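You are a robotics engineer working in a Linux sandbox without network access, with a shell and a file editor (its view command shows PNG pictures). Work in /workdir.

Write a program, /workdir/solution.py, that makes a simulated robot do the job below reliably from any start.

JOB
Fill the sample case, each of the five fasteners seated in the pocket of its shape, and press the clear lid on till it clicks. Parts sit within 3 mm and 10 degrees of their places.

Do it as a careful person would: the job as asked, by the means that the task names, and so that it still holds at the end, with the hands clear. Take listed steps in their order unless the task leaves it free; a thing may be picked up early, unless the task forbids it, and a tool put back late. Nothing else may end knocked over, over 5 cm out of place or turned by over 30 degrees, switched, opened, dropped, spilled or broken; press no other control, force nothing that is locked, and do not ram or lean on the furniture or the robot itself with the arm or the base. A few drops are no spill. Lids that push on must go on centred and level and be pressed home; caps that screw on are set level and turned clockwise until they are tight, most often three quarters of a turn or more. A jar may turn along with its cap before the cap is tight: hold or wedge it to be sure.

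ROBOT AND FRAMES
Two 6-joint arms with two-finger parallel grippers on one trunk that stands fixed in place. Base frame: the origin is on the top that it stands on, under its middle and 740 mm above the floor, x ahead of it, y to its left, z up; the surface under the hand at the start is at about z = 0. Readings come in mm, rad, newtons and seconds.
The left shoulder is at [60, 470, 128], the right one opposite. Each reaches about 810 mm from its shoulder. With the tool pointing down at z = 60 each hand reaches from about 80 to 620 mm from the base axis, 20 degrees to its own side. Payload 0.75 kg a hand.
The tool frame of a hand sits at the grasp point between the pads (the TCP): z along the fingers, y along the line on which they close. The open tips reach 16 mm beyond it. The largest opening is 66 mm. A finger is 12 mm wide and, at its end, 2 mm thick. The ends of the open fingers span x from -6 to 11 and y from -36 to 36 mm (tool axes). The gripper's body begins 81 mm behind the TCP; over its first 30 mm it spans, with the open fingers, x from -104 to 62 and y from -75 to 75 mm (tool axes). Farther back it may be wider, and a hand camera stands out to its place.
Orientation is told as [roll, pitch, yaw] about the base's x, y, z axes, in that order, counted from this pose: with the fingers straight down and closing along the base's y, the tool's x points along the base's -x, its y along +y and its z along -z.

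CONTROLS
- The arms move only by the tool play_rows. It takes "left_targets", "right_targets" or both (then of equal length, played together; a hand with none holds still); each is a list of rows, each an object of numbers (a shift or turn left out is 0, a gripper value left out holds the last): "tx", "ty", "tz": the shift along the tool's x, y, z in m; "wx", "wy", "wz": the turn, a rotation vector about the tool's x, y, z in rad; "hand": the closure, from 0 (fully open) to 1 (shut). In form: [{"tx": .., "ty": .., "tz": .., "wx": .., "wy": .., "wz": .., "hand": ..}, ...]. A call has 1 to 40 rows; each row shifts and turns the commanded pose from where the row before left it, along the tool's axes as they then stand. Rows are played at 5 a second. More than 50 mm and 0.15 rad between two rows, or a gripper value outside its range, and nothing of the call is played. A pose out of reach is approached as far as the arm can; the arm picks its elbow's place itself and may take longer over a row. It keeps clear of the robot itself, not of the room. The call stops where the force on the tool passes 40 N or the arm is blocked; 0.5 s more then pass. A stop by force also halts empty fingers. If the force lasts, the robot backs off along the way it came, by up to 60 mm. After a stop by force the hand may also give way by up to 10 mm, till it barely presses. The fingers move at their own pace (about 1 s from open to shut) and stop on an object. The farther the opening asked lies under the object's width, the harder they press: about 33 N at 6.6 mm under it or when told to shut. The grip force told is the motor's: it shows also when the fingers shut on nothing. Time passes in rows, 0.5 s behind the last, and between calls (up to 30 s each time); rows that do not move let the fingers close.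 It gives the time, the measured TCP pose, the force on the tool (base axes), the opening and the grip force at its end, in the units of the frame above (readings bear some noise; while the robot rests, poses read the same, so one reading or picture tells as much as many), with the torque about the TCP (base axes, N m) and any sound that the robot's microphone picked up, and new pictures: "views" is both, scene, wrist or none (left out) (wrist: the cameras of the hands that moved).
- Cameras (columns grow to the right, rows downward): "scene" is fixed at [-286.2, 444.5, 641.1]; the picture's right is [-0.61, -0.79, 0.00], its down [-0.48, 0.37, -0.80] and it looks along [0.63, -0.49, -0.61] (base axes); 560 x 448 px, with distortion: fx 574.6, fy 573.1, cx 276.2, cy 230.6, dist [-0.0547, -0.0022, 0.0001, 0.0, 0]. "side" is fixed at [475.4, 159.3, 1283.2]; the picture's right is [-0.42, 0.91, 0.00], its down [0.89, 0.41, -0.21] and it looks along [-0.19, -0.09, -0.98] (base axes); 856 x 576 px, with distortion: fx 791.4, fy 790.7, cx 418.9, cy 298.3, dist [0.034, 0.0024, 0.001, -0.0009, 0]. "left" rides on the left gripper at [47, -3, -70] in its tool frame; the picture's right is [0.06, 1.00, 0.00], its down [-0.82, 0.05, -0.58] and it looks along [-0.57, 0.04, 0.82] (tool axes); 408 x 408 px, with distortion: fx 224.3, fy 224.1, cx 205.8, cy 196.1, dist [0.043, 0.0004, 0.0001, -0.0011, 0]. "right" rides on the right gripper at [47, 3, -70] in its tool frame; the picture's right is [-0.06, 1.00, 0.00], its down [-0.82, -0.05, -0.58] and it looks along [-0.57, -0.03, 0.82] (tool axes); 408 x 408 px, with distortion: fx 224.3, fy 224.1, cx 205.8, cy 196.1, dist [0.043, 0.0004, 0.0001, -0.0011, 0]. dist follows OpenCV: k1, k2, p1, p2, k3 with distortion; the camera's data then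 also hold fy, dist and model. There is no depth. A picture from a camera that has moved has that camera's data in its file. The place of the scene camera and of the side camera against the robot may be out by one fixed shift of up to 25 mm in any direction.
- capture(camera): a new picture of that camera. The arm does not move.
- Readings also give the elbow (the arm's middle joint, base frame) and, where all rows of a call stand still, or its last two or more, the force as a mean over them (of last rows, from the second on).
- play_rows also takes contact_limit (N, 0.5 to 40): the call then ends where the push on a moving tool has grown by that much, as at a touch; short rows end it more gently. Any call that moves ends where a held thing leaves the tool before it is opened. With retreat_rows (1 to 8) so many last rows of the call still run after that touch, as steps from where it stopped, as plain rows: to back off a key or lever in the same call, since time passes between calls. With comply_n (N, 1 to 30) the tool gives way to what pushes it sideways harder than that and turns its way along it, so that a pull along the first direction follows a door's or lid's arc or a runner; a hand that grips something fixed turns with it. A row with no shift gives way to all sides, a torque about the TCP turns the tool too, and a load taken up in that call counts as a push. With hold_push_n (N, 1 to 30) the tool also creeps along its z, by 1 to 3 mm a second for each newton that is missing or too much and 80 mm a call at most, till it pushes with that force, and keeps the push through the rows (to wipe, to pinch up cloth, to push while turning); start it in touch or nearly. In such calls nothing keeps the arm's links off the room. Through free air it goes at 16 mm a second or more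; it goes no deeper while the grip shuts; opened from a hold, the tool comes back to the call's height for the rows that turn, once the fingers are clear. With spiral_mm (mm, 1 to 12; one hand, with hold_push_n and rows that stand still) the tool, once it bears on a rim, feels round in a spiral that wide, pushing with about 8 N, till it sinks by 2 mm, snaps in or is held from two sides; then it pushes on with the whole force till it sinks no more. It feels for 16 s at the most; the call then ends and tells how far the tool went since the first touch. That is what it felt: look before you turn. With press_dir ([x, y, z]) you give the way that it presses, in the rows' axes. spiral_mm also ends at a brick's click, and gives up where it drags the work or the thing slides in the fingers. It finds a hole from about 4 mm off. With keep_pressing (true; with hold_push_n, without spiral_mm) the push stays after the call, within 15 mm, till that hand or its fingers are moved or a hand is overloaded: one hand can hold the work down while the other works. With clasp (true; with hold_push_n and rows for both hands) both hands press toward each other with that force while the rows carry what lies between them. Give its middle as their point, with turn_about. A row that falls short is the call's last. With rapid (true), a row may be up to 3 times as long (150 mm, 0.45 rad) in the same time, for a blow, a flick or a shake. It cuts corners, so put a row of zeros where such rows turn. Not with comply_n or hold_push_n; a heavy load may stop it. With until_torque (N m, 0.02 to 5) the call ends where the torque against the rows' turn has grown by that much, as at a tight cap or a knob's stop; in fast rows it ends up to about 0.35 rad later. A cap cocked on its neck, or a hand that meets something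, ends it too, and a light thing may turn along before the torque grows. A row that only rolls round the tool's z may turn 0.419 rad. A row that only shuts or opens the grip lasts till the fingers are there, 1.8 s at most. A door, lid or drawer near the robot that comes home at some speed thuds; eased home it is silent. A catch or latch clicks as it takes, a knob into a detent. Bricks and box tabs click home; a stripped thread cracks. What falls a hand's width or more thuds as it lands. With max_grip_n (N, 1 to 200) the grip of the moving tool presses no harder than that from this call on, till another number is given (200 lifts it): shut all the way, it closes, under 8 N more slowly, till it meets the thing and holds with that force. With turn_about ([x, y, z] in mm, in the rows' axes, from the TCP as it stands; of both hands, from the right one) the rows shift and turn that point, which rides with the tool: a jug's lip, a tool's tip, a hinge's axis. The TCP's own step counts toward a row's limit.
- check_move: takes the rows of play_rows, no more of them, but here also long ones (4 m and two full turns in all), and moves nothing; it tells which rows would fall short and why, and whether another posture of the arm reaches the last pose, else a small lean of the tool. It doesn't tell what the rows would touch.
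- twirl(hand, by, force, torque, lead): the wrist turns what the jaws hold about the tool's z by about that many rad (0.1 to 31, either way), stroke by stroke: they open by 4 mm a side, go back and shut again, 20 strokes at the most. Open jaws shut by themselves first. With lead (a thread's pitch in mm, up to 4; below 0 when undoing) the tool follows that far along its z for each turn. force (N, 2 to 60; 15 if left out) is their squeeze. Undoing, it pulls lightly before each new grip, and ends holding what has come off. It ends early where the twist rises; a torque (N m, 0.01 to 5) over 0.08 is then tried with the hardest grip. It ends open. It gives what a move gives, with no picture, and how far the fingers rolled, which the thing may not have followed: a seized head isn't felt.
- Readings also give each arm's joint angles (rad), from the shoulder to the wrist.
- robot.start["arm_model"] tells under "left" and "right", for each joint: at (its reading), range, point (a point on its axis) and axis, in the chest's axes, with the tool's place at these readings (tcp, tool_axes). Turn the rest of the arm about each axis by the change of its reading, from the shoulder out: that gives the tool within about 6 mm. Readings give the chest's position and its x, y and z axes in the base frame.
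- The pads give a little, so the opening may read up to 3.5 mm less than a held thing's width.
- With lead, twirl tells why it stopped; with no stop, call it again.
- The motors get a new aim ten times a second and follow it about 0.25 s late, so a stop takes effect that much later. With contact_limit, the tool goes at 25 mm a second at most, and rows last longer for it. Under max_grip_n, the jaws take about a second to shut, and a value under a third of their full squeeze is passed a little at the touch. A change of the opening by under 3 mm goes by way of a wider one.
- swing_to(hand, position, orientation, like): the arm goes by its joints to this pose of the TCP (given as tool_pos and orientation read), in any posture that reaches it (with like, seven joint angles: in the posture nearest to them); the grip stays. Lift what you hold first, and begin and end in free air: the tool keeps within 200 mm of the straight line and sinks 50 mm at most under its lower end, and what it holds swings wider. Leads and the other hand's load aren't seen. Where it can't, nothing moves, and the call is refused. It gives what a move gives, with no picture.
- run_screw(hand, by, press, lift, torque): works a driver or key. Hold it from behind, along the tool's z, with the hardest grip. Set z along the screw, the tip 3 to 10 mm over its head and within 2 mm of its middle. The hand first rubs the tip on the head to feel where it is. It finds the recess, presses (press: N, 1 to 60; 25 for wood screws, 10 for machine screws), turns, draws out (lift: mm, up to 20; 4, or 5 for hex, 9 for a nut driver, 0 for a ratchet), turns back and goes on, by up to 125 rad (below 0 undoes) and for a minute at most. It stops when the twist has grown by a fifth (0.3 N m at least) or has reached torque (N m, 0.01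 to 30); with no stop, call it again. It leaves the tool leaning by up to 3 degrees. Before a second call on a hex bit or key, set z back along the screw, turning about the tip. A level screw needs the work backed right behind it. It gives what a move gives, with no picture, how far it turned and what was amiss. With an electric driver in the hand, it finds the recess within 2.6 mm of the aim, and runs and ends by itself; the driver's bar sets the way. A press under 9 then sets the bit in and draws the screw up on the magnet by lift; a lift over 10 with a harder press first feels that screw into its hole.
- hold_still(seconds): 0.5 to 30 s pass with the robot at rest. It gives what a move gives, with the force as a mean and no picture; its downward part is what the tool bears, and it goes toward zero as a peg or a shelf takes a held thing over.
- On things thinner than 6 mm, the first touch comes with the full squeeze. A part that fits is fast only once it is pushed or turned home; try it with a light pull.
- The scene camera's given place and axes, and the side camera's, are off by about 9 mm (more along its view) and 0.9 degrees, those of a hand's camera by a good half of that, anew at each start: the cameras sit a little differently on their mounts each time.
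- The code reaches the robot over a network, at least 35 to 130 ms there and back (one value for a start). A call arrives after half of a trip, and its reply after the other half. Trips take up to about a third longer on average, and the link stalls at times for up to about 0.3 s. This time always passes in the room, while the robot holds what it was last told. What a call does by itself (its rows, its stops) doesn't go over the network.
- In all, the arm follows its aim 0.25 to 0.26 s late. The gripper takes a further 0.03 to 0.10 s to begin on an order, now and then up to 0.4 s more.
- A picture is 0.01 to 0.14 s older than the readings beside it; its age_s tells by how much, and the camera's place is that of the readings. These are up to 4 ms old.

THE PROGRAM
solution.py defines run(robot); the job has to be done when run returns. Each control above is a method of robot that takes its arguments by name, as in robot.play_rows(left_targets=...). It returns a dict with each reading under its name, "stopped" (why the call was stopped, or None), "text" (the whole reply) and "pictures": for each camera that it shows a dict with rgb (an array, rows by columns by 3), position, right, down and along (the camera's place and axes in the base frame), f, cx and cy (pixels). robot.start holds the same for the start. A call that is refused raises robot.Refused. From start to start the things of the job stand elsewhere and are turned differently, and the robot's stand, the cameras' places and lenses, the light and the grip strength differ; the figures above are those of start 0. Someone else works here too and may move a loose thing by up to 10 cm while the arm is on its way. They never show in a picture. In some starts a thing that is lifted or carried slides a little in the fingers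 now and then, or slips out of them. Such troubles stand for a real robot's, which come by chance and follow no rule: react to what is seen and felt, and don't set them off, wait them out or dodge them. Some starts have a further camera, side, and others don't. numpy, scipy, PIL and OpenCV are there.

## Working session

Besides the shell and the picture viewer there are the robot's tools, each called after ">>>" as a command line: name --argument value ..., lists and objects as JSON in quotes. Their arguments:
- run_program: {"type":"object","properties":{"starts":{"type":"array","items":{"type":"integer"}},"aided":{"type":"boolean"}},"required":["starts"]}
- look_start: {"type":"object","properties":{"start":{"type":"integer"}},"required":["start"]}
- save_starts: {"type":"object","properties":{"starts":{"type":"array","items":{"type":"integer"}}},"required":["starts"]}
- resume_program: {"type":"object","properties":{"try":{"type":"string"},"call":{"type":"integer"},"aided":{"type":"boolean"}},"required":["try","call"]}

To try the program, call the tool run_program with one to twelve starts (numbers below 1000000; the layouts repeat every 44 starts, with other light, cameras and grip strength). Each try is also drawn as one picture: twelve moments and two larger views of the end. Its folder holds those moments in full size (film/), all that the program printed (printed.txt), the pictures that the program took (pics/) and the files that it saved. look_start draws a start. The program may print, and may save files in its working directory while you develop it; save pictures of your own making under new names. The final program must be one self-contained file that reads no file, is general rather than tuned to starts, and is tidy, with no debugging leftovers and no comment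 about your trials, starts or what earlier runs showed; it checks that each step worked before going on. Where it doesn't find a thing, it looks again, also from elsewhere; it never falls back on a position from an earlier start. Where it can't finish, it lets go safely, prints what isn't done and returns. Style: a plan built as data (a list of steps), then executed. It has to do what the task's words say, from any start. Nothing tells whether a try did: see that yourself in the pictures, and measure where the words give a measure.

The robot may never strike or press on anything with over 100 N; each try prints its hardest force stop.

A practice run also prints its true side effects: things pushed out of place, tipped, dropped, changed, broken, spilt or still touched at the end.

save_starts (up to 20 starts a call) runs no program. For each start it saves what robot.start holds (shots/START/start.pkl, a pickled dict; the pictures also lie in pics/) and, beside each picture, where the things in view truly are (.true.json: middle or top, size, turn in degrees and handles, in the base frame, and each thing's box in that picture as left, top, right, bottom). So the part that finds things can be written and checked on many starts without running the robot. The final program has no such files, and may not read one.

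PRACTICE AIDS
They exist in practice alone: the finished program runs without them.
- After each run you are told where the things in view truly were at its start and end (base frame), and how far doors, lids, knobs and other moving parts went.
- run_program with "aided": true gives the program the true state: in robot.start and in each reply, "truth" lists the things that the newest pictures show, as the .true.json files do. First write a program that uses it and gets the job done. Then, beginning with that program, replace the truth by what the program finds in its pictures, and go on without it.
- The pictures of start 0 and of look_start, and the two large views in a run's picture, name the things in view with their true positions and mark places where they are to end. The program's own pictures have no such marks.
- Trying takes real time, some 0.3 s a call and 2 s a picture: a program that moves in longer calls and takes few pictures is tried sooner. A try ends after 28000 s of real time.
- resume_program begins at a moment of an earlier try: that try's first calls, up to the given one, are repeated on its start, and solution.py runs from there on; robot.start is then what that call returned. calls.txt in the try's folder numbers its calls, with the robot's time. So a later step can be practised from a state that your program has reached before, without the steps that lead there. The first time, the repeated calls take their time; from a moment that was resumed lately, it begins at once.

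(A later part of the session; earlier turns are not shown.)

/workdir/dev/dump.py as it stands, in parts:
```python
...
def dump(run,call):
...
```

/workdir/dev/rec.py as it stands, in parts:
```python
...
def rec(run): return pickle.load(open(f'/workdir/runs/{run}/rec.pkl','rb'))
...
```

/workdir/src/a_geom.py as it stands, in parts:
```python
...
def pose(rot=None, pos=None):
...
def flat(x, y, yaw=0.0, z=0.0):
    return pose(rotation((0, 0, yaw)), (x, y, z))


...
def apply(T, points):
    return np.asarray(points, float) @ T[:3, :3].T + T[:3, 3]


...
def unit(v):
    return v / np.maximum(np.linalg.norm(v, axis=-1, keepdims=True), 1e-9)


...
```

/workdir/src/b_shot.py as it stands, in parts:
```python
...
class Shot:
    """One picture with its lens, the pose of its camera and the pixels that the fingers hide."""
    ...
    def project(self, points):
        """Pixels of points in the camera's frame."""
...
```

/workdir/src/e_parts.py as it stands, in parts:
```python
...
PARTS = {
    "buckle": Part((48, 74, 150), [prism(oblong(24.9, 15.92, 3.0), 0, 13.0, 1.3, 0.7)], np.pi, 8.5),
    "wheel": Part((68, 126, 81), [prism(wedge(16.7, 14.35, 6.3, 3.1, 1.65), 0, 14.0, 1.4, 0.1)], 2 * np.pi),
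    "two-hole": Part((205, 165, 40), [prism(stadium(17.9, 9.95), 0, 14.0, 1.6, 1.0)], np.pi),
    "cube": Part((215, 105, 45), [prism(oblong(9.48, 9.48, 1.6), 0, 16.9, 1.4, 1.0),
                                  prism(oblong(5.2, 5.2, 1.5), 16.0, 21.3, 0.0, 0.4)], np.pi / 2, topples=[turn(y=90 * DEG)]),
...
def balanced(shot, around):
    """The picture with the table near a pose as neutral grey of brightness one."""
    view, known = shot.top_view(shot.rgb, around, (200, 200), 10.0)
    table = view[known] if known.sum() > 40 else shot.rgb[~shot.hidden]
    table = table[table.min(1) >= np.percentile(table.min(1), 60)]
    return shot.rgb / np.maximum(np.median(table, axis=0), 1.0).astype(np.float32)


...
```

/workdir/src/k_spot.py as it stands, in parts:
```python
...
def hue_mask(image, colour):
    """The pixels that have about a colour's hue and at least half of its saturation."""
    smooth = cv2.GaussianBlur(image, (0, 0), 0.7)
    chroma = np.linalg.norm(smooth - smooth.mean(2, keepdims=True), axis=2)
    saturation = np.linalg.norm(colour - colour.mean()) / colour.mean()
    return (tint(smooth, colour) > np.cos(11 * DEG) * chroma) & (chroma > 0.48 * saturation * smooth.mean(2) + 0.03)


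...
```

```bash
cd /workdir; cat src/c_fingers.py src/d_case.py src/f_lid.py src/f_solids.py src/h_world.py; cat dev/log.py dev/devlib.py
```

```text
# ---------------------------------------------------------------- the fingers as their camera sees them

TIP_Z = 16.0
PAD_X = 3.8
# The outline of a finger: where each edge starts (y from the pad), its way, its outer side and its length.
FINGER_EDGES = (((-1.1, -0.1, TIP_Z), (1.0, 0.0, 0.0), (0.0, -1.0, 0.0), 9.5),
                ((-1.1, -0.1, TIP_Z), (-0.367, 0.103, -1.0), (-0.3, -1.0, 0.0), 48.0),
                ((8.7, 2.2, TIP_Z), (0.202, 0.429, -1.0), (1.0, 0.0, 0.4), 34.0))


def finger_edges(opening):
    points, directions, outward = [], [], []
    for side in (-1, 1):
        mirror = np.array([1, side, 1])
        for start, way, out, length in FINGER_EDGES:
            steps = np.arange(1.5, length - 1, 1.2)[:, None]
            points.append((np.add(start, (0, opening / 2, 0)) + steps * way) * mirror)
            directions.append(np.tile(unit(mirror * way), (len(steps), 1)))
            outward.append(np.tile(mirror * out, (len(steps), 1)))
    return [np.concatenate(v) for v in (points, directions, outward)]


def finger_mask(shot, tool, opening, margin=3):
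    """The pixels that the fingers hide; tool is the tool's pose in the camera's frame."""
    mask = np.zeros(shot.grey.shape, np.uint8)
    _, (inner, inner_way, _, _), (outer, outer_way, _, _) = FINGER_EDGES
    steps = np.linspace(0, 62, 12)[:, None]
    border = np.r_[(outer + 0.62 * steps * outer_way)[::-1], [(8.8, -0.1, TIP_Z)], inner + steps * inner_way]
    for side in (-1, 1):
        pixels = shot.project(apply(tool, (border + (0, opening / 2, 0)) * (1, side, 1)))
        far = shot.centre[0] + side * 2000
        pixels = np.r_[pixels, [(pixels[-1, 0], 2000), (far, 2000), (far, pixels[0, 1])]]
        cv2.fillPoly(mask, [np.rint(pixels).astype(np.int32)], 1)
    return cv2.dilate(mask, cv2.getStructuringElement(cv2.MORPH_ELLIPSE, (2 * margin + 1,) * 2)) > 0


def calibrate_mount(looks, given):
    """The tool's pose in the camera's frame, from pictures of the fingers: (shot, opening) pairs."""
    shifts = np.stack(np.meshgrid(*[np.arange(-20, 20.1, 1.5)] * 3), -1).reshape(-1, 3)
    score, views = 0, []
    for shot, opening in looks:
        points, directions, outward = finger_edges(opening)
        near = np.flatnonzero(points[:, 2] > -10)[::2]
        _, normals = image_normals(shot, given, points[near], directions[near], outward[near])
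        pixels = shot.project(apply(given, points[near] + shifts[:, None]))
        light = np.log(cv2.GaussianBlur(shot.grey, (0, 0), 1.0) + 10)
        score = score + np.minimum(sample(light, pixels + 2 * normals) - sample(light, pixels - 2 * normals), 0.2).mean(1)

        def match(shot, T, reach, edges=(points, directions, outward)):
            pixels, normals = image_normals(shot, T, *edges)
            seen = shot.shows(pixels, reach + 2)
            offset, ok = find_steps(shot.grey, pixels[seen], normals[seen], reach, 4.0)
            return edges[0][seen], normals[seen], pixels[seen] + offset[:, None] * normals[seen], ok

        views.append((shot, match))
    cov, starts = spread((3.5, 3.5, 6.5), 0.4, inv(given)), []
    for candidate in shifts[np.argsort(-score)[:1000]]:
        if all(np.linalg.norm(candidate - other) > 4 for other in starts):
            starts.append(candidate)

    def best_from(poses):
        return max((fit_pose(views, given, cov, (5, 4, 3, 2), T, noise=0.6) for T in poses), key=lambda fit: fit.good)

    rough = best_from(given @ shift(*start) for start in starts[:8]).T
    return best_from(rough @ shift(0.3 * along, 0.0, along) for along in np.arange(-7.5, 7.6, 1.5))


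# ---------------------------------------------------------------- the sample case (origin: middle of its underside)

PLATE_TOP, POCKET_FLOOR, BAND_TOP, EDGE_TOP, CASE_TOP = 8.55, 15.0, 15.95, 19.85, 21.4
PLATE = oblong(99.4, 58.2, 2.0)
BLOCK = oblong(92.8, 51.85, 2.0)
POCKETS = {
    "buckle": ((-62.0, 26.0), oblong(25.5, 16.45, 3.6)),
    "cube": ((62.0, 26.0), oblong(9.95, 9.95, 2.1)),
    "two-hole": ((-62.0, -26.0), stadium(18.4, 10.45)),
    "ball": ((0.0, -26.0), disc(10.1)),
    "wheel": ((62.0, -26.0), wedge(17.5, 15.15, 6.95, 3.4, 2.0)),
}
PRINT_MIDDLE, PRINT_HALF = (3.0, 26.0), (27.0, 16.0)


def sighted(eye, xy, z, level):
    """Where the lines from the eye through points at a height meet another level."""
    return eye[:2] + (xy - eye[:2]) * (level - eye[2]) / (z - eye[2])


def edge_set(xy, along, z, bright, keep):
    """Points of an edge, its directions there and vectors to its brighter side."""
    return [v[keep] for v in (at_height(xy, z), at_height(along, 0.0), np.broadcast_to(bright, (len(xy), 3)))]


def pocket_edges(eye, names):
    """The edges of empty pockets that show from the eye."""
    for name in names:
        outline = POCKETS[name][1] + POCKETS[name][0]
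        xy, along = along_outline(outline, 2.0)
        inward = at_height(along[:, ::-1] * (-1, 1), 0.0)
        wall_shows = ((eye[:2] - xy) * inward[:, :2]).sum(1) > 0
        yield edge_set(xy, along, BAND_TOP, inward, wall_shows & (outside(outline, sighted(eye, xy, BAND_TOP, EDGE_TOP)) < -0.3))
        yield edge_set(xy, along, EDGE_TOP, inward, ~wall_shows & (outside(outline, sighted(eye, xy, EDGE_TOP, BAND_TOP)) < -0.3))


def border_edges(eye):
    """The edges of the block and of the plate under it that show from the eye."""
    xy, along = along_outline(BLOCK, 4.0, 5.0)
    out = at_height(along[:, ::-1] * (1, -1), 0.0)
    facing = ((eye[:2] - xy) * out[:, :2]).sum(1) / (eye[2] - BAND_TOP)
    yield edge_set(xy, along, EDGE_TOP, out, (facing < 0) & (outside(PLATE, sighted(eye, xy, EDGE_TOP, PLATE_TOP)) > 1.0))
    yield edge_set(xy, along, BAND_TOP, (0, 0, -1), facing > 0.3)
    yield edge_set(xy, along, PLATE_TOP, (0, 0, 1), facing > 0.3)
    xy, along = along_outline(PLATE, 4.0, 5.0)
    out = at_height(along[:, ::-1] * (1, -1), 0.0)
    facing = ((eye[:2] - xy) * out[:, :2]).sum(1) > 0
    yield edge_set(xy, along, PLATE_TOP, out, ~facing & (outside(BLOCK, sighted(eye, xy, PLATE_TOP, EDGE_TOP)) > 1.0))


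def edge_matcher(edges, covered, least, span):
    """Matches the edges that show from an eye; covered marks pixels where other things are in the way."""

    def match(shot, T, reach):
        points, directions, bright = (np.concatenate(v) for v in zip(*edges(inv(T)[:3, 3])))
        pixels, normals = image_normals(shot, T, points, directions, bright)
        seen = shot.shows(pixels + reach * normals, 2) & shot.shows(pixels - reach * normals, 2) & (sample(covered, pixels) == 0)
        points, pixels, normals = points[seen], pixels[seen], normals[seen]
        offset, ok = find_steps(shot.grey, pixels, normals, reach, least, span)
        return points, normals, pixels + offset[:, None] * normals, ok

    return match


def brightness(shot, around):
    """From -1 for things as dark as the case to +1 for the table around a pose and for the fasteners."""
    value = shot.rgb.max(2)
    view, known = shot.top_view(value, around, (170, 130), 8.0)
    level = np.percentile(view[known], 80) if known.sum() > 20 else np.median(value)
    return np.tanh((np.log(value + 1) - np.log(0.62 * level + 1)) / 0.15).astype(np.float32)


def search_case(shot, around, half, yaws, step=2.0):
    """The pose on the table near a given one that looks most like the case, and its score up to 1."""
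    x, y = np.meshgrid(np.arange(-112, 112.1, step), np.arange(-72, 72.1, step))
    xy = np.stack([x, y], -1)
    pattern = np.where(outside(BLOCK, xy) < 0, -1.0, np.where(outside(PLATE, xy) > 3, 1.0, 0.0))
    pattern[(np.abs(xy - PRINT_MIDDLE) < PRINT_HALF).all(-1)] = 0
    for middle, outline in POCKETS.values():
        pattern[outside(outline + middle, xy) < 0] = 3.0
    pattern = pattern.astype(np.float32)
    image, best = brightness(shot, around), (-np.inf, None)
    half = np.ceil(np.divide(half, step)) * step
    for yaw in yaws:
        frame = around @ turn(z=yaw)
        view, known = shot.top_view(image, frame @ shift(z=EDGE_TOP), half + (112, 72), step)
        score = cv2.matchTemplate(view * known, pattern, cv2.TM_CCORR) / np.abs(pattern).sum()
        row, column = np.unravel_index(score.argmax(), score.shape)
        if score.max() > best[0]:
            best = score.max(), frame @ shift(column * step - half[0], row * step - half[1])
    return best[1], best[0]


def fit_case(shot, guess, cov, start, pockets, covered, filling):
    """Fits the case's pose in the camera's frame: from the start, and as led by its pockets and their filling alone."""
    inner = [(shot, match) for match in filling]
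    if pockets:
        inner.append((shot, edge_matcher(lambda eye: pocket_edges(eye, pockets), covered, 3.5, 1)))
    whole = inner + [(shot, edge_matcher(border_edges, covered, 2.0, 3))]
    led = fit_pose(inner, guess, cov, (8, 6, 4), start)
    return max((fit_pose(whole, guess, cov, (5, 3, 2), T) for T in (start, led.T)), key=lambda fit: fit.good)


# ---------------------------------------------------------------- the lid (origin: middle of its lower rim)

LID = oblong(96.8, 55.4, 2.0)
LID_TOP, HANDLE_TOP, RIM = 35.2, 50.7, 2.5
HANDLE = Part((60, 60, 60), [prism(oblong(23.8, 6.83, 1.3), LID_TOP, HANDLE_TOP, 0.3, 1.9)], np.pi)
RIM_LEVELS = (4.9, 33.2)


def find_lines(image, pixels, normals, widths, reach, least):
    """Offsets along the normals of bright lines of about these widths, and whether they stand out enough."""
    steps = np.arange(-reach - 1, reach + 1.01, 0.25)
    apart = normals * np.maximum(0.5 * widths + 1.2, 2.0)[:, None]
    near = normals * (0.22 * widths)[:, None]
    line = (profiles(image, pixels + near, normals, steps) + profiles(image, pixels - near, normals, steps)) / 2
    beside = np.maximum(profiles(image, pixels + apart, normals, steps), profiles(image, pixels - apart, normals, steps))
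    offset, height = peaks(ndimage.gaussian_filter1d(line - beside, 2.0, axis=1), steps, reach)
    return offset, height > least


def lid_matcher(shot):
    light = 100 * np.log(shot.grey + 10)

    def match(shot, T, reach):
        points, pixels, normals = silhouette(HANDLE, shot, T)
        offset, ok = find_steps(shot.grey, pixels, normals, reach, 4.0)
        found = [(points, normals, pixels, offset, ok)]
        xy, along = along_outline(LID, 4.0, 5.0)
        out = at_height(along[:, ::-1] * (1, -1), 0.0)
        lines = [(at_height(xy, z), *image_normals(shot, T, at_height(xy, z), at_height(along, 0.0), out)) for z in RIM_LEVELS]
        gap = np.abs(((lines[0][1] - lines[1][1]) * lines[1][2]).sum(1))
        for points, pixels, normals in lines:
            widths = 1.2 * RIM * shot.focal[0] / np.maximum(apply(T, points)[:, 2], 30.0)
            offset, ok = find_lines(light, pixels, normals, widths, reach, 3.0)
            found.append([v[gap > widths + 3] for v in (points, normals, pixels, offset, ok)])
        points, normals, pixels, offset, ok = (np.concatenate(v) for v in zip(*found))
        seen = shot.shows(pixels + 4 * normals, 2) & shot.shows(pixels - 4 * normals, 2)
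        return points[seen], normals[seen], (pixels + offset[:, None] * normals)[seen], ok[seen]

    return match


# ---------------------------------------------------------------- all things as obstacles and as loads

def outermost(points):
    """The few points that stand out farthest, all round."""
    return points[np.unique((points @ box_points(*[(-16, 16)] * 3).T).argmax(0))]


def slab(outline, top):
    return np.concatenate([at_height(np.r_[outline, along_outline(outline, 25.0, 5.0)[0]], z) for z in (0.0, top)])


SOLIDS = {name: [outermost(part.corners)] for name, part in PARTS.items()}
SOLIDS["case"] = [slab(PLATE, CASE_TOP)]
SOLIDS["lid"] = [slab(LID, LID_TOP), outermost(HANDLE.corners)]
HULLS = {name: solids[0] for name, solids in SOLIDS.items()}
# The convex pieces of each load that hide or blur what lies behind them.
SCREENS = {name: [part.corners] for name, part in PARTS.items()}
SCREENS["lid"] = [HANDLE.corners] + [box_points(x, y, (0, LID_TOP)) for x, y in (
    ((-97, 97), (51, 56)), ((-97, 97), (-56, -51)), ((92.5, 97), (-56, 56)), ((-97, -92.5), (-56, 56)))]


def raised(name, T):
    """Whether a thing at this pose lies on another."""
    return lowest(T, HULLS[name]) > 6


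# ---------------------------------------------------------------- where the hands and the things truly are

class World:
    """A Kalman filter over what each arm's readings are out by, and over the poses of the things on the table.

    An arm's errors are an offset of each joint, a small motion of its tool and one of its foot.
    """

    def __init__(self, chains, things):
        self.chains = chains
        self.slots = {hand: slice(18 * i, 18 * i + 18) for i, hand in enumerate(HANDS)}
        self.slots.update({name: slice(36 + 6 * i, 42 + 6 * i) for i, name in enumerate(things)})
        arm = np.r_[np.array([1.0, 0.5, 0.5, 2.5, 1.5, 2.0]) * DEG, 0.5, 0.3, 0.7, np.full(3, 0.2 * DEG),
                    1.0, 1.0, 2.0, np.full(3, 0.15 * DEG)]
        self.errors = {hand: np.zeros(18) for hand in HANDS}
        self.cov = np.diag(np.r_[arm, arm, np.ones(6 * len(things))] ** 2)
        self.poses = {}

    def true_tool(self, hand, joints, errors=None):
        errors = self.errors[hand] if errors is None else errors
        chain = self.chains[hand]
        foot = shift(*chain.shoulder) @ from_vector(errors[12:]) @ shift(*-chain.shoulder)
        return foot @ chain.forward(joints + errors[:6]) @ from_vector(errors[6:12])

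    def joints_for(self, hand, tool):
        """The joint readings at which the tool truly has this pose."""
        errors, chain = self.errors[hand], self.chains[hand]
        foot = shift(*chain.shoulder) @ from_vector(errors[12:]) @ shift(*-chain.shoulder)
        joints = chain.inverse(inv(foot) @ tool @ inv(from_vector(errors[6:12])))
        return None if joints is None else joints - errors[:6]

    def put(self, name, T, slide=15.0, twist=10.0):
        """Sets a thing down at a pose, with so much doubt (mm, degrees); unless it stands, its height and tilt are in doubt too."""
        slot, (rise, tilt) = self.slots[name], (0.2, 0.1) if stands(T) else (4.0, 10.0)
        self.poses[name] = T
        self.cov[slot, :] = self.cov[:, slot] = 0
        self.cov[slot, slot] = spread((slide, slide, rise), (tilt, tilt, twist), pose(T[:3, :3].T))

    def loosen(self, name, slide, twist):
        """Allows for a thing having been nudged."""
        self.cov[self.slots[name], self.slots[name]] += spread((slide, slide, 0.0), (0.0, 0.0, twist))

    def expect(self, name, hand, joints, mount):
        """The thing's pose as the hand's camera should see it, its covariance, and how it hangs on the state."""
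        def seen(errors):
            return mount @ inv(self.true_tool(hand, joints, errors)) @ self.poses[name]

        guess = seen(self.errors[hand])
        slopes = np.zeros((6, len(self.cov)))
        slopes[:, self.slots[name]] = np.eye(6)
        slopes[:, self.slots[hand]] = np.array([to_vector(inv(guess) @ seen(self.errors[hand] + step)) / 1e-5
                                                for step in 1e-5 * np.eye(18)]).T
        return guess, slopes @ self.cov @ slopes.T + spread(0.3, 0.12, inv(guess)), slopes

    def learn(self, expected, fit):
        guess, cov, slopes = expected
        gain = self.cov @ slopes.T @ np.linalg.inv(cov)
        change = gain @ to_vector(inv(guess) @ fit.T)
        self.cov = self.cov - gain @ (cov - fit.cov) @ gain.T
        for hand in HANDS:
            self.errors[hand] = self.errors[hand] + change[self.slots[hand]]
        for name, T in self.poses.items():
            self.poses[name] = T @ from_vector(change[self.slots[name]])


_run=run
def run(robot):
    import builtins
    R=Rec(robot); out=open('exp.txt','w'); t0=time.process_time()
    def P(*a): builtins.print(len(R.log),*a,file=out,flush=True)
    np.set_printoptions(precision=2,suppress=True,linewidth=170,formatter={'float':lambda v:'%5.2f'%v})
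    def vec(v): return np.r_[v[:3],v[3:]/DEG]
    def xy(T): return '(%.0f,%.0f,%.0f,%.0f°%s)'%(T[0,3],T[1,3],T[2,3],yaw_of(T)/DEG,'' if stands(T) else ' TILT %.0f'%(tilt_of(T)/DEG))
    fits=[]; cur={}; saved=[]
    def wrap_(cls,name):
        def deco(f):
            o=getattr(cls,name); saved.append((cls,name,o)); setattr(cls,name,lambda *a,**k:f(o,*a,**k))
        return deco
    @wrap_(Bench,'fit')
    def _(o,J,name,*a,**k):
        f=o(J,name,*a,**k)
        if f.share>.4: R.notes.append(dict(i=len(R.log),name=name,T=f.T,share=f.share,guess=a[1],cov=a[2],pose=a[0].pose,hidden=np.packbits(a[0].hidden),seated=dict(J.seated),loads=[(x.load,x.mount@x.load_pose) for x in J.arms if x.load]))
        fits.append('%s %.2f/%d'%(name[:4],f.share,f.good)); return f
    @wrap_(Job,'sight')
    def _(o,J,arm):
        fits.clear(); pl=cur.get('p'); b=vec(J.offset(arm,pl)) if pl is not None else ''; lp=arm.load_pose
        try: o(J,arm)
        finally: P('    sight',b,vec(J.offset(arm,pl)) if pl is not None and arm.load and 'case' in J.poses else 'slid %s'%vec(to_vector(inv(lp)@arm.load_pose)),'F%.0f'%arm.force[2],'tips %.1f'%J.tips_over(arm) if arm.load else '',*fits[:6])
    @wrap_(Job,'enter')
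    def _(o,J,arm,place):
        cur['p']=place
        try: o(J,arm,place)
        finally: cur.clear()
    @wrap_(Job,'pick')
    def _(o,J,name,hold):
        fits.clear(); P('  pick',name,hold.arm.hand,xy(J.poses[name]),'lean %.0f'%(tilt_of(hold.tool@pose(DOWN))/DEG),'r %.0f'%hold.arm.radius(J.poses[name]),'t=%.0f'%R.last['time'])
        try: o(J,name,hold)
        finally: P('    opening %.1f'%hold.arm.opening,'tips %.1f'%J.tips_over(hold.arm) if hold.arm.load else '',vec(to_vector(hold.tool@hold.arm.load_pose)) if hold.arm.load else '',*fits[-6:])
    @wrap_(Job,'see_seat')
    def _(o,J,name,*a):
        pl=J.seated[name]; r=o(J,name,*a); f=lastfit[0]; P('    seat',name,r,'%.2f/%d'%(f.share,f.good),vec(to_vector(inv(pl)@J.seated[name]))[[0,1,5]] if r else ''); return r
    lastfit=[None]; ofp=fit_pose
    def fp(*a,**k): lastfit[0]=ofp(*a,**k); return lastfit[0]
    globals()['fit_pose']=fp
    @wrap_(Arm,'feel_round')
    def _(o,arm,pt,r):
        z=arm.tool[2,3]; F=arm.force[2]; o(arm,pt,r); P('    feel %.1f F %.0f -> %.0f dz %.1f'%(r,F,arm.force[2],arm.tool[2,3]-z))
    @wrap_(Job,'draw_case')
    def _(o,J,by):
        P('  draw case',xy(J.poses['case']),by[:2,3]); o(J,by)
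    @wrap_(Job,'set_down')
    def _(o,J,arm):
        n=arm.load; o(J,arm); P('  set down',n,xy(J.poses[n]))
    @wrap_(Bench,'find')
    def _(o,J,name,*a):
        fits.clear(); n=len(R.log); b=xy(J.poses[name]) if name in J.poses else None
        try: return o(J,name,*a)
        finally: P('  find',name,b,xy(J.poses[name]) if name in J.poses else None,'calls',len(R.log)-n,*fits[-5:])
    @wrap_(Arm,'read')
    def _(o,arm,reply):
        o(arm,reply); x=[l for l in reply.get('text','').split('\n') if l.startswith(('heard','stopped'))]
        if x and reply is not R.start: P('  !',x,arm.tool[:3,3],arm.force)
    def pr(*a): P('>>',*a); builtins.print(*a)
    globals()['print']=pr
    try: _run(R)
    finally:
        P('cpu %.0f'%(time.process_time()-t0)); R.save()
        for c,n,o in saved: setattr(c,n,o)
        globals()['fit_pose']=ofp
import pickle, time
class Rec:
    """Records every call and reply (pictures without pixels) for offline replay."""
    def __init__(s,robot):
        s.robot=robot; s.start=robot.start; s.Refused=robot.Refused; s.log=[]; s.notes=[]; s.last=robot.start; s.truth={}
        s.note_truth(robot.start)
    def note_truth(s,r):
        for t in r.get('truth') or []: s.truth[t['name']]=t
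    def __getattr__(s,name):
        def call(**kw):
            try: r=getattr(s.robot,name)(**kw)
            except s.Refused as e:
                s.log.append((name,kw,str(e))); raise
            s.log.append((name,kw,dict(r))); s.note_truth(r)
            if 'time' in r: s.last=r
            return r
        return call
    def save(s):
        pickle.dump(dict(start=dict(s.start),log=s.log,notes=s.notes),open('rec.pkl','wb'))
TN={'sample case':'case','two-hole stopper':'two-hole','ball stopper':'ball','wheel stopper':'wheel','strap buckle':'buckle','cube stopper':'cube','case lid':'lid'}
def vs_truth(rec,poses):
    out=[]
    for k,t in rec.truth.items():
        n=TN.get(k)
        if n:
            if n not in poses: out.append(n+':none'); continue
            T=poses[n]; out.append('%s:(%.0f,%.0f,%.0f°)'%(n,T[0,3]-t['centre'][0],T[1,3]-t['centre'][1],wrap(yaw_of(T)-t['yaw']*DEG,PERIODS[n] or .01)/DEG))
    return ' '.join(sorted(out))
```

```bash
cd /workdir; ls runs | tail -25; cat dev/show.py dev/dump.py dev/vw.py dev/t65.py dev/tr.py dev/t72.py dev/mk.sh dev/sm.sh; cat runs/033_start34/exp.txt | head -60
```

```text
030_start11
031_start11
031_start18
031_start30
031_start9
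032_start11
032_start12
032_start15
032_start16
032_start17
032_start19
032_start30
032_start9
033_start19
033_start20
033_start21
033_start22
033_start23
033_start25
033_start26
033_start27
033_start29
033_start31
033_start32
033_start34
from rec import *
import sys
R=rec(sys.argv[1]); P=pics(R)
a=int(sys.argv[2]) if len(sys.argv)>2 else 0; b=int(sys.argv[3]) if len(sys.argv)>3 else 10**9
ims=[]
for i,h,p in P:
    if a<=i<=b:
        im=bgr(p,.7).copy(); cv2.putText(im,'%d %s'%(i,h[0]),(5,20),0,.7,(0,0,255),2); ims.append(im)
n=3 if len(ims)<=9 else 4
ims=ims[-12:]
while len(ims)%n: ims.append(ims[0]*0)
cv2.imwrite('/workdir/view/a.png',np.vstack([np.hstack(ims[i:i+n]) for i in range(0,len(ims),n)]))
"""Replays a run up to a call and pickles the job's state as plain data; job_at() rebuilds it on the current sources."""
from rp import *
import sys
class Stop(BaseException): pass
def dump(run,call):
    box={}
    def patch(G,rp):
        @hook(G['Job'],'__init__')
        def _(o,J,*a): o(J,*a); box['J']=J
        @hook(G['Job'],'recover')
        def _(o,J):
            if rp.i>=call: raise Stop
            o(J)
        @hook(G['Job'],'fetch')
        def _(o,J,n):
            if rp.i>=call: raise Stop
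            return o(J,n)
    try: replay(run,patch)
    except Stop: pass
    J=box['J']; W=J.world
    pickle.dump(dict(errors=W.errors,cov=W.cov,poses=dict(W.poses),tall=J.room.tall,seated=J.seated,area=J.area,
        arms=[{k:getattr(a,k) for k in ('joints','aim','mount','opening')} for a in J.arms],wide=[(a.hand,dict(s.__dict__)) for a,s in J.wide_shots]),open(f'/tmp/job_{run}_{call}.pkl','wb'))
def job_at(run,call):
    f=f'/tmp/job_{run}_{call}.pkl'
    if not os.path.exists(f): dump(run,call)
    d=pickle.load(open(f,'rb')); J=Job(Replay(rec(run))); W=J.world
    W.errors,W.cov=d['errors'],d['cov']; W.poses.update(d['poses']); J.room.tall,J.seated,J.area=d['tall'],d['seated'],d['area']
    for a,v in zip(J.arms,d['arms']): a.__dict__.update(v)
    for h,v in d['wide']:
        s=Shot.__new__(Shot); s.__dict__.update(v); J.wide_shots.append((J.arms[HANDS.index(h)],s))
    return J
from lib import *
def views(pat='*'):
    out=[]
    for f in sorted(glob.glob(f'/tmp/views_{pat}.pkl')):
        for d in pickle.load(open(f,'rb')):
            sh=Shot.__new__(Shot); sh.__dict__.update(d['shot']); sh.rgb=sh.rgb.astype(np.float32); sh.grey=sh.rgb.mean(2); d['shot']=sh; out.append(d)
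    return out
def crop(sh,T,m,label,S=5,half=34):
    p,n,px,ok=m(sh,T,2); here=sh.project(apply(T,p)); e=((px-here)*n).sum(1); g=ok&(np.abs(e)<.8)
    im=draw(sh,[here[~g],here[g],px[ok&~g]],S); c=np.clip(here.mean(0).astype(int),half,408-half)
    im=im[(c[1]-half)*S:(c[1]+half)*S,(c[0]-half)*S:(c[0]+half)*S].copy(); cv2.putText(im,label,(3,15),0,.5,(0,255,255),1); return im
def grid(L,n=4):
    while len(L)%n: L.append(L[0]*0)
    cv2.imwrite('/workdir/view/a.png',np.vstack([np.hstack(L[i:i+n]) for i in range(0,len(L),n)]))
"""Replays a run, and dumps (shot, job state) at given calls for offline work."""
from rp import *
import sys,copy
run=sys.argv[1]; out=[]
def patch(G,rp):
    @hook(G['Job'],'see_seat')
    def _(o,J,name,arm,shot):
        pl=J.seated[name]; case=J.expect('case',arm,shot)[0]; r=o(J,name,arm,shot)
        out.append(dict(run=run,i=rp.i,kind='seat',name=name,place=pl,case=case,world_case=J.poses['case'],shot=dict(shot.__dict__),ok=r)); return r
    @hook(G['Job'],'see_load')
    def _(o,J,arm,shot,*a):
        d=dict(run=run,i=rp.i,kind='load',name=arm.load,guess=arm.mount@arm.load_pose,world_case=J.poses['case'],shot=dict(shot.__dict__),args=a,z=(arm.tool@arm.load_pose)[2,3]); r=o(J,arm,shot,*a)
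        d['ok']=r; out.append(d); return r
replay(run,patch)
for d in out: d['shot']['rgb']=d['shot']['rgb'].astype(np.uint8); del d['shot']['grey']
pickle.dump(out,open(f'/tmp/views_{run}.pkl','wb'))
"""Outcome of aided runs by the last truth seen: each part's offset from its pocket, its tilt, the lid's height."""
from rp import *
import sys
for d in sorted(glob.glob(f'/workdir/runs/{sys.argv[1]}_*')):
    run=os.path.basename(d); R=rec(run); tr=truth_at(R,10**9)
    if 'case' not in tr: continue
    C=true_pose(tr['case']); s=''
    for n in PARTS:
        t=tr[n]; T=inv(C)@true_pose(t); s+=' %s %.1f/%.0f°/t%s/z%.0f'%(n[:4],np.linalg.norm(T[:2,3]-POCKETS[n][0]),wrap(yaw_of(T),PERIODS[n] or .001)/DEG,t['tilt'],t['centre'][2])
    print(run,s,'lid z',tr['lid']['centre'][2],'t',tr['lid']['tilt'])
from rp import *
import sys,re
for d in sorted(glob.glob('/workdir/runs/03[123]_*')):
    run=os.path.basename(d); R=rec(run); s=''; last=None
    for i,(n,k,r) in enumerate(R['log'],1):
        if not isinstance(r,dict) or not r.get('pictures'): continue
        tr={TN.get(t['name']):t for t in r.get('truth') or []}
        if 'ball' in tr and 'case' in tr and tr['ball']['centre'][2]>12:
            t=tr['ball']; T=inv(true_pose(tr['case']))@true_pose(t); o=T[:2,3]-POCKETS['ball'][0]
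            cur=(t['centre'][2],t['tilt'])
            if cur!=last: s+=' [%d z%.0f t%d%s]'%(i,t['centre'][2],t['tilt'],' (%.1f %.1f)'%tuple(o) if t['centre'][2]<30 else '')
            last=cur
    L=open(d+'/exp.txt').read().split('\n'); j=[i for i,l in enumerate(L) if 'seat ball' in l]
    print(run[4:],s,'|',L[j[0]-1].split('] [')[-1][:18] if j else '',L[j[0]][-20:] if j else '')
#!/bin/bash
# experiment build: library + recorder + given file
cat /workdir/src/[a-y]_*.py /workdir/dev/devlib.py /workdir/dev/$1 > /workdir/solution.py
#!/bin/bash
# short summary of runs: troubles, sounds, relays
for d in /workdir/runs/$1_*; do echo "== $(basename $d) $(grep -c 'pick ' $d/exp.txt) picks, $(grep -c ' sight' $d/exp.txt) sights"; grep -E '>>|!|set down|False|cpu' $d/exp.txt | cut -c1-170 | head -${2:-14}; done
38   find lid (478,65,0,90°) (462,66,0,89°) calls 3 lid 0.64/148 lid 0.07/22 lid 0.64/148
41   find buckle (386,79,0,90°) (355,55,0,95°) calls 3 buck 0.98/121 buck 0.98/121
44   find wheel (448,308,-0,-128°) (460,328,0,-123°) calls 3 whee 0.99/89 whee 0.99/89
72   find two-hole None None calls 28
75   find cube (285,396,0,15°) (253,354,-0,29°) calls 3 cube 0.70/49 cube 0.78/53 cube 0.67/47 cube 0.69/49 cube 0.94/66
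78   find ball (422,238,0,0°) (442,241,-0,12°) calls 3 ball 0.81/43 ball 0.82/47 ball 0.82/47 ball 0.80/47 ball 1.00/54
81   find case (268,206,-0,-150°) (268,206,-0,-150°) calls 3 case 0.98/298 case 0.55/169 case 0.98/298
84   find buckle (353,54,0,95°) (353,55,0,95°) calls 3 buck 1.00/112 buck 1.00/112
85   pick buckle left (354,54,0,95°) lean 0 r 509 t=107
95     opening 30.9 tips 6.7 [ 0.39  0.09 -0.65  0.36  0.15  0.14] buck 0.97/127 buck 0.99/176 buck 0.99/173
98     sight  slid [-1.06  0.01 -1.11  0.13 -0.28  0.08] F-1 tips 7.8 buck 0.73/125 case 1.00/137
100     sight [-1.83  1.07 27.15  0.32  0.13  0.03] [-1.39  0.67 25.22  0.12  1.13  0.04] F2 tips 8.7 buck 1.00/170 case 0.97/142
105     sight [ 1.87 -1.14 10.61  0.22 -0.33  0.21] [ 2.09 -1.30  9.89 -0.01 -0.24  0.21] F3 tips 9.2 buck 1.00/171 case 0.91/135
120     sight [-0.26 -0.47  2.70 -0.01 -0.03  0.06] [ 0.01 -0.40  2.28 -0.09 -0.28  0.04] F5 tips 9.5 buck 1.00/110 case 0.98/121
126     seat buckle True 1.00/97 [ 0.42 -0.33  0.22]
129   find wheel (461,328,-0,-123°) (460,328,-0,-123°) calls 3 whee 0.99/96 whee 0.99/96
130   pick wheel left (460,328,-0,-123°) lean 0 r 424 t=156
140     opening 32.8 tips 7.5 [ 0.05  0.20 -0.92  0.01 -0.28 -0.10] whee 0.97/108 whee 0.95/145 whee 0.91/106
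143     sight  slid [ 0.08  0.05  0.12 -0.04  0.09  0.05] F-0 tips 7.4 whee 0.98/114 case 0.89/119
145     sight [-0.56  0.13 26.03  0.10  0.10 -0.15] [-0.55 -0.16 25.87 -0.07 -0.07 -0.24] F3 tips 7.3 whee 1.00/116 case 0.88/91
149     sight [-0.66 -1.98 10.12  0.22 -0.03 -0.16] [-0.66 -2.19 10.10  0.30 -0.04 -0.15] F2 tips 7.2 whee 0.99/116 case 0.96/71
164     sight [ 0.22  0.56  1.67  0.82 -0.08  0.08] [ 0.19  0.56  1.31  0.79 -0.08 -0.09] F3 tips 7.1 whee 1.00/57 case 0.95/70
171     seat wheel True 0.99/79 [ 0.26 -0.58  0.30]
199   find two-hole None None calls 28
199 >> seat the two-hole: the two-hole is nowhere to be seen
227   find two-hole None None calls 28
227 >> seat the two-hole: the two-hole is nowhere to be seen
255   find two-hole None None calls 28
255 >> seat the two-hole: the two-hole is nowhere to be seen
283   find two-hole None None calls 28
283 >> seat the two-hole: the two-hole is nowhere to be seen
311   find two-hole None None calls 28
311 >> seat the two-hole: the two-hole is nowhere to be seen
339   find two-hole None None calls 28
339 >> seat the two-hole: the two-hole is nowhere to be seen
367   find two-hole None None calls 28
367 >> seat the two-hole: the two-hole is nowhere to be seen
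395   find two-hole None None calls 28
395 >> seat the two-hole: the two-hole is nowhere to be seen
398   find cube (253,355,-0,29°) (254,355,0,30°) calls 3 cube 0.54/36 cube 0.33/22 cube 0.31/21 cube 0.54/36 cube 1.00/65
399   pick cube left (254,355,0,30°) lean 0 r 225 t=440
410     opening 18.1 tips 7.5 [-0.71  0.03 -0.07  0.02 -0.37  1.08] cube 1.00/81 cube 1.00/106 cube 1.00/70
413     sight  slid [ 0.08  0.03  0.06  0.07 -0.07 -0.21] F-1 tips 7.4 cube 1.00/69 case 0.91/107
415     sight [ 1.27 -2.12 24.09 -0.02  0.05 -0.28] [ 1.50 -1.84 23.42  0.13  0.02 -0.49] F3 tips 7.4 cube 1.00/69 case 0.90/94
420     sight [ 0.18 -1.53 10.79  0.10 -0.03  0.25] [-0.01 -1.46 10.75  0.21 -0.09  0.01] F3 tips 7.3 cube 1.00/70 case 0.88/74
434     sight [ 0.12  0.43  2.11  0.44 -0.07  0.02] [-0.23  0.23  1.81  0.41 -0.09  0.12] F4 tips 7.3 cube 1.00/33 case 0.87/62
440     seat cube True 0.94/62 [-0.21 -0.03 -0.36]
443   find ball (442,242,-0,12°) (443,242,-0,12°) calls 3 ball 0.81/43 ball 0.78/42 ball 0.78/42 ball 0.79/42 ball 1.00/52
444   pick ball left (443,242,-0,12°) lean 0 r 445 t=488
454     opening 17.4 tips 5.8 [ 0.10 -0.02 -0.11 -0.02  0.21 -0.05] ball 1.00/62 ball 1.00/68 ball 0.91/42
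457     sight  slid [ 0.01  0.05  0.01  0.04  0.01 -0.00] F0 tips 5.8 ball 1.00/46 case 0.92/83
459     sight [-0.73  0.01 27.69  0.03  0.25  0.07] [-0.99 -0.14 27.24  0.04  0.36  0.03] F3 tips 5.7 ball 1.00/46 case 0.93/109
463     sight [-1.47  0.62  9.91  0.26 -0.10 -0.23] [-1.50  0.48  9.82  0.17 -0.01 -0.27] F4 tips 5.7 ball 1.00/46 case 0.92/90
481     sight [-0.90  0.14  1.95  0.18 -0.27  0.09] [-1.29 -0.03  1.82  0.21 -0.20 -0.12] F2 tips 5.7 ball 1.00/46 case 0.94/76
487     seat ball True 0.95/60 [-1.00 -0.65  0.19]
488 >> Not done: seat the two-hole; check the filling; press the lid on
488 cpu 48
```

```bash
cd /workdir/dev; cat rp.py rec.py lib.py | head -150; python show.py 033_start34 1 50
```

```text
from rec import *
def replay(run,patch):
    """Runs a run's own solution.py on its recorded replies; patch(G,rp) may hook into it."""
    R=rec(run); rp=Replay(R,False)
    G={'__name__':'x'}; exec(compile(open(f'/workdir/runs/{run}/solution.py').read(),'sol','exec'),G)
    G['print']=lambda *a,**k:None
    patch(G,rp); os.chdir('/tmp')
    try: G['_run'](rp)
    except EOFError as e: print(run,e)
    return R
def hook(cls,name):
    def deco(f):
        o=getattr(cls,name); setattr(cls,name,lambda *a,**k:f(o,*a,**k))
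    return deco
def truth_at(R,i):
    out={}
    for r in [R['start']]+[r for n,k,r in R['log'][:i] if isinstance(r,dict)]:
        for t in r.get('truth') or []:
            if t['name'] in TN: out[TN[t['name']]]=t
    return out
from lib import *
exec(open('/workdir/dev/devlib.py').read())
def rec(run): return pickle.load(open(f'/workdir/runs/{run}/rec.pkl','rb'))
def pics(R):
    return [(i+1,h,p) for i,(n,kw,r) in enumerate(R['log']) if isinstance(r,dict) for h,p in (r.get('pictures') or {}).items()]
def bgr(p,g=.7): return (255*(p['rgb'][...,::-1]/255)**g).astype(np.uint8)
class Replay:
    """Feeds recorded replies back to a program; raises EOFError when the calls differ or run out."""
    class Refused(Exception): pass
    def __init__(s,R,strict=True): s.start=R['start']; s.log=R['log']; s.i=0; s.strict=strict
    def __getattr__(s,name):
        def call(**kw):
            if s.i>=len(s.log): raise EOFError('end')
            n,k,r=s.log[s.i]
            if n!=name or (s.strict and set(k)!=set(kw)): raise EOFError(f'call {s.i+1}: {n} {list(k)} vs {name} {list(kw)}')
            s.i+=1
            if isinstance(r,str): raise s.Refused(r)
            return r
        return call
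def aims(R,h):
    """(call, aims per row, joints after) by dead reckoning"""
    C=Chain(R['start'],h); T=tool_reading(R['start'],h); out=[]
    for i,(n,kw,r) in enumerate(R['log']):
        if n=='play_rows' and h+'_targets' in kw:
            qs=[]
            for row in kw[h+'_targets']:
                T=T@from_vector(np.array([row.get(k,0) for k in ('tx','ty','tz','wx','wy','wz')])*[1000,1000,1000,1,1,1]); qs.append(C.inverse(T))
            out.append((i+1,np.array(qs),C.inverse(tool_reading(r,h)),r))
            if r['stopped']: T=tool_reading(r,h)
    return C,out
import sys, glob, pickle, os
sys.path.insert(0,'/workdir/dev')
from common import load
from mont import mont
for _f in sorted(glob.glob('/workdir/src/[a-y]_*.py')): exec(compile(open(_f).read(),_f,'exec'))
np.set_printoptions(precision=2,suppress=True,linewidth=170)
def tool_of(r,h): return pose(Rotation.from_euler('xyz',r[h+'_orientation']).as_matrix()@DOWN,r[h+'_tool_pos'])
def true_pose(t): return flat(t['centre'][0],t['centre'][1],t['yaw']*DEG)
def draw(sh,pts,scale=3,gamma=.7,cols=((0,0,255),(0,255,0),(255,255,0),(255,0,255))):
    im=cv2.resize((255*(sh.rgb[...,::-1]/255)**gamma).astype(np.uint8),None,fx=scale,fy=scale,interpolation=cv2.INTER_CUBIC)
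    for u,c in zip(pts,cols):
        for q in u: cv2.circle(im,tuple(int(v) for v in np.rint(np.clip(q,-50,2000)*scale+(scale-1)/2)),1,c,-1)
    return im
def mount_of(start,h):
    sh=Shot(start['pictures'][h]); G=inv(sh.pose)@tool_of(start,h)
    return calibrate_mount([(sh,start[h+'_opening'])],G).T
def wshot(r,h,M):
    sh=Shot(r['pictures'][h]); sh.pose=tool_of(r,h)@inv(M); sh.hidden=finger_mask(sh,M,r[h+'_opening']); return sh
```

View /workdir/view/a.png

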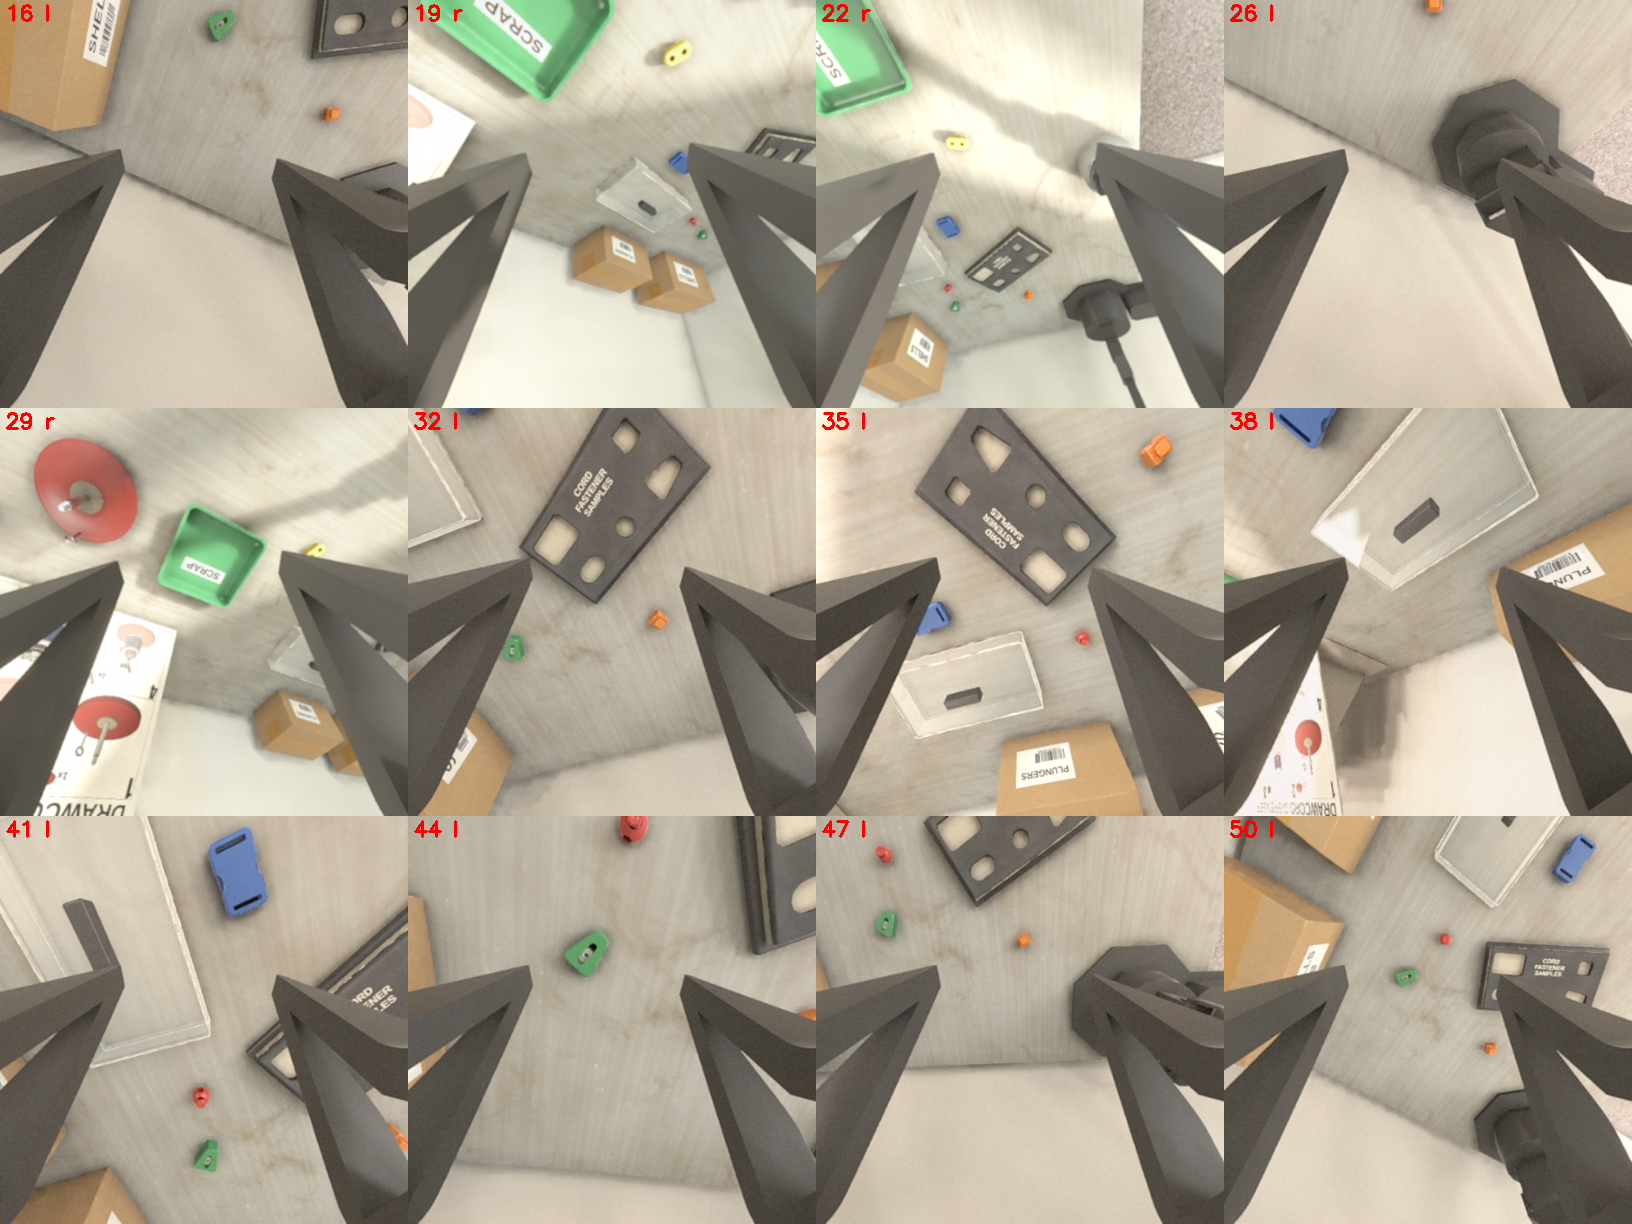

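```bash
cd /workdir/dev; cat > t73.py <<'EOF'
from rp import *
R=rec('033_start34')
for i,(n,k,r) in enumerate(R['log'],1):
    if i in (19,22,29):
        print(i,[t for t in r['truth'] if 'two' in t['name']])
print(len(glob.glob('/workdir/shots/*')), os.listdir('/workdir/shots/0'), os.listdir('/workdir/shots/0/pics'))
EOF
python t73.py; ls /workdir/runs | wc -l; ls /workdir/runs/*/rec.pkl | wc -l; du -sh /workdir/runs
```

```text
19 [{'name': 'two-hole stopper', 'centre': [244.0, -117.0, 7.0], 'size': [36.0, 20.0, 14.0], 'yaw': -21.0, 'tilt': 0, 'foot_top_z': [0.0, 14.0]}]
22 [{'name': 'two-hole stopper', 'centre': [244.0, -117.0, 7.0], 'size': [36.0, 20.0, 14.0], 'yaw': -21.0, 'tilt': 0, 'foot_top_z': [0.0, 14.0]}]
29 [{'name': 'two-hole stopper', 'centre': [244.0, -117.0, 7.0], 'size': [36.0, 20.0, 14.0], 'yaw': -21.0, 'tilt': 0, 'foot_top_z': [0.0, 14.0]}]
44 ['start.pkl', 'pics'] ['000_scene.png', '000_left.json', '000_left.png', '000_side.true.json', '000_scene.json', '000_scene.true.json', '000_right.true.json', '000_right.png', '000_left.true.json', '000_side.json', '000_right.json', '000_side.png']
75
64
4.5G	/workdir/runs
```

```bash
cd /workdir/dev; cat > t73.py <<'EOF'
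from rp import *
import json
rows=[]
def stats(c,ref):
    ch=c-c.mean(); r=ref-ref.mean(); u=unit(r); w=np.cross(unit(np.ones(3)),u)
    return np.degrees(np.arctan2(ch@w,ch@u)), np.linalg.norm(ch)/c.mean()/(np.linalg.norm(r)/ref.mean()), np.linalg.norm(ch), c.mean()
for d in sorted(glob.glob('/workdir/runs/0[23]*/rec.pkl')):
    run=d.split('/')[-2]; R=rec(run)
    for nt in R.get('notes',[]):
        if nt['name'] in PARTS and nt['share']>.85:
            r=R['log'][nt['i']-1][2]
            if not isinstance(r,dict) or not r.get('pictures'): continue
            sh=Shot(list(r['pictures'].values())[0]); sh.pose=nt['pose']; sh.hidden=np.unpackbits(nt['hidden'])[:408*408].reshape(408,408).astype(bool)
            P=PARTS[nt['name']]; im=balanced(sh,flat(*(sh.pose@nt['T'])[:2,3]))
            m=np.zeros((408,408),np.uint8); cv2.fillConvexPoly(m,cv2.convexHull(np.rint(sh.project(apply(nt['T'],P.pieces[0]))).astype(np.int32)),1)
            m=(cv2.erode(m,np.ones((3,3)))>0)&~sh.hidden
            if m.sum()<20: continue
            c=np.median(im[m],0); rows.append((run,nt['i'],nt['name'],*stats(c,P.colour),np.median(sh.rgb[m].max(1)),(hue_mask(im,P.colour)[m]).mean()))
pickle.dump(rows,open('/tmp/cols.pkl','wb'))
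for n in PARTS:
    A=np.array([r[3:] for r in rows if r[2]==n]); print(n,len(A)); print(np.percentile(A,[0,1,10,50,90,99,100],axis=0).T)
EOF
timeout 550 python t73.py
```

```text
buckle 874
[[ -3.89  -3.53  -2.24  -1.28  -0.11   2.05   4.54]
 [  0.51   0.66   0.84   0.97   1.06   1.12   1.21]
 [  0.25   0.3    0.35   0.5    0.57   0.64   0.65]
 [  0.33   0.42   0.49   0.62   0.7    0.86   1.13]
 [ 74.    91.   104.   144.   175.   207.54 230.  ]
 [  0.43   0.6    0.77   0.96   0.99   1.     1.  ]]
wheel 682
[[ -5.46  -2.28   0.1    2.03   3.72   6.03  10.32]
 [  0.49   0.63   1.02   1.17   1.27   1.33   1.4 ]
 [  0.12   0.16   0.19   0.29   0.32   0.34   0.38]
 [  0.31   0.34   0.37   0.53   0.57   0.72   0.77]
 [ 66.    72.81  88.   113.   139.   155.9  182.  ]
 [  0.63   0.68   0.82   0.85   0.9    0.92   0.95]]
two-hole 740
[[ -4.73  -3.06  -1.7    0.65   2.15  13.62  14.1 ]
 [  0.35   0.55   0.64   0.92   0.99   1.12   1.19]
 [  0.19   0.23   0.42   0.64   0.8    0.83   0.9 ]
 [  0.18   0.23   0.54   0.84   0.95   1.01   1.23]
 [ 42.    50.78 120.   195.   237.   255.   255.  ]
 [  0.2    0.31   0.61   0.96   0.99   1.     1.  ]]
cube 844
[[ -6.69  -2.22  -1.02   0.97   3.     4.55   4.9 ]
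 [  0.71   0.81   0.89   0.97   1.05   1.15   1.22]
 [  0.33   0.36   0.45   0.67   0.77   0.83   1.  ]
 [  0.3    0.36   0.47   0.69   0.79   0.83   0.99]
 [ 93.   116.43 148.3  193.5  231.   248.   254.  ]
 [  0.63   0.88   0.93   1.     1.     1.     1.  ]]
ball 961
[[ -3.3   -0.68  -0.28   0.22   1.11   1.82   3.07]
 [  0.86   0.9    0.96   1.03   1.11   1.18   1.24]
 [  0.25   0.29   0.33   0.58   0.65   0.7    0.8 ]
 [  0.24   0.25   0.31   0.56   0.63   0.67   0.72]
 [ 70.    86.6  115.   160.   195.5  213.   223.  ]
 [  0.87   0.88   0.93   0.99   1.     1.     1.  ]]
```

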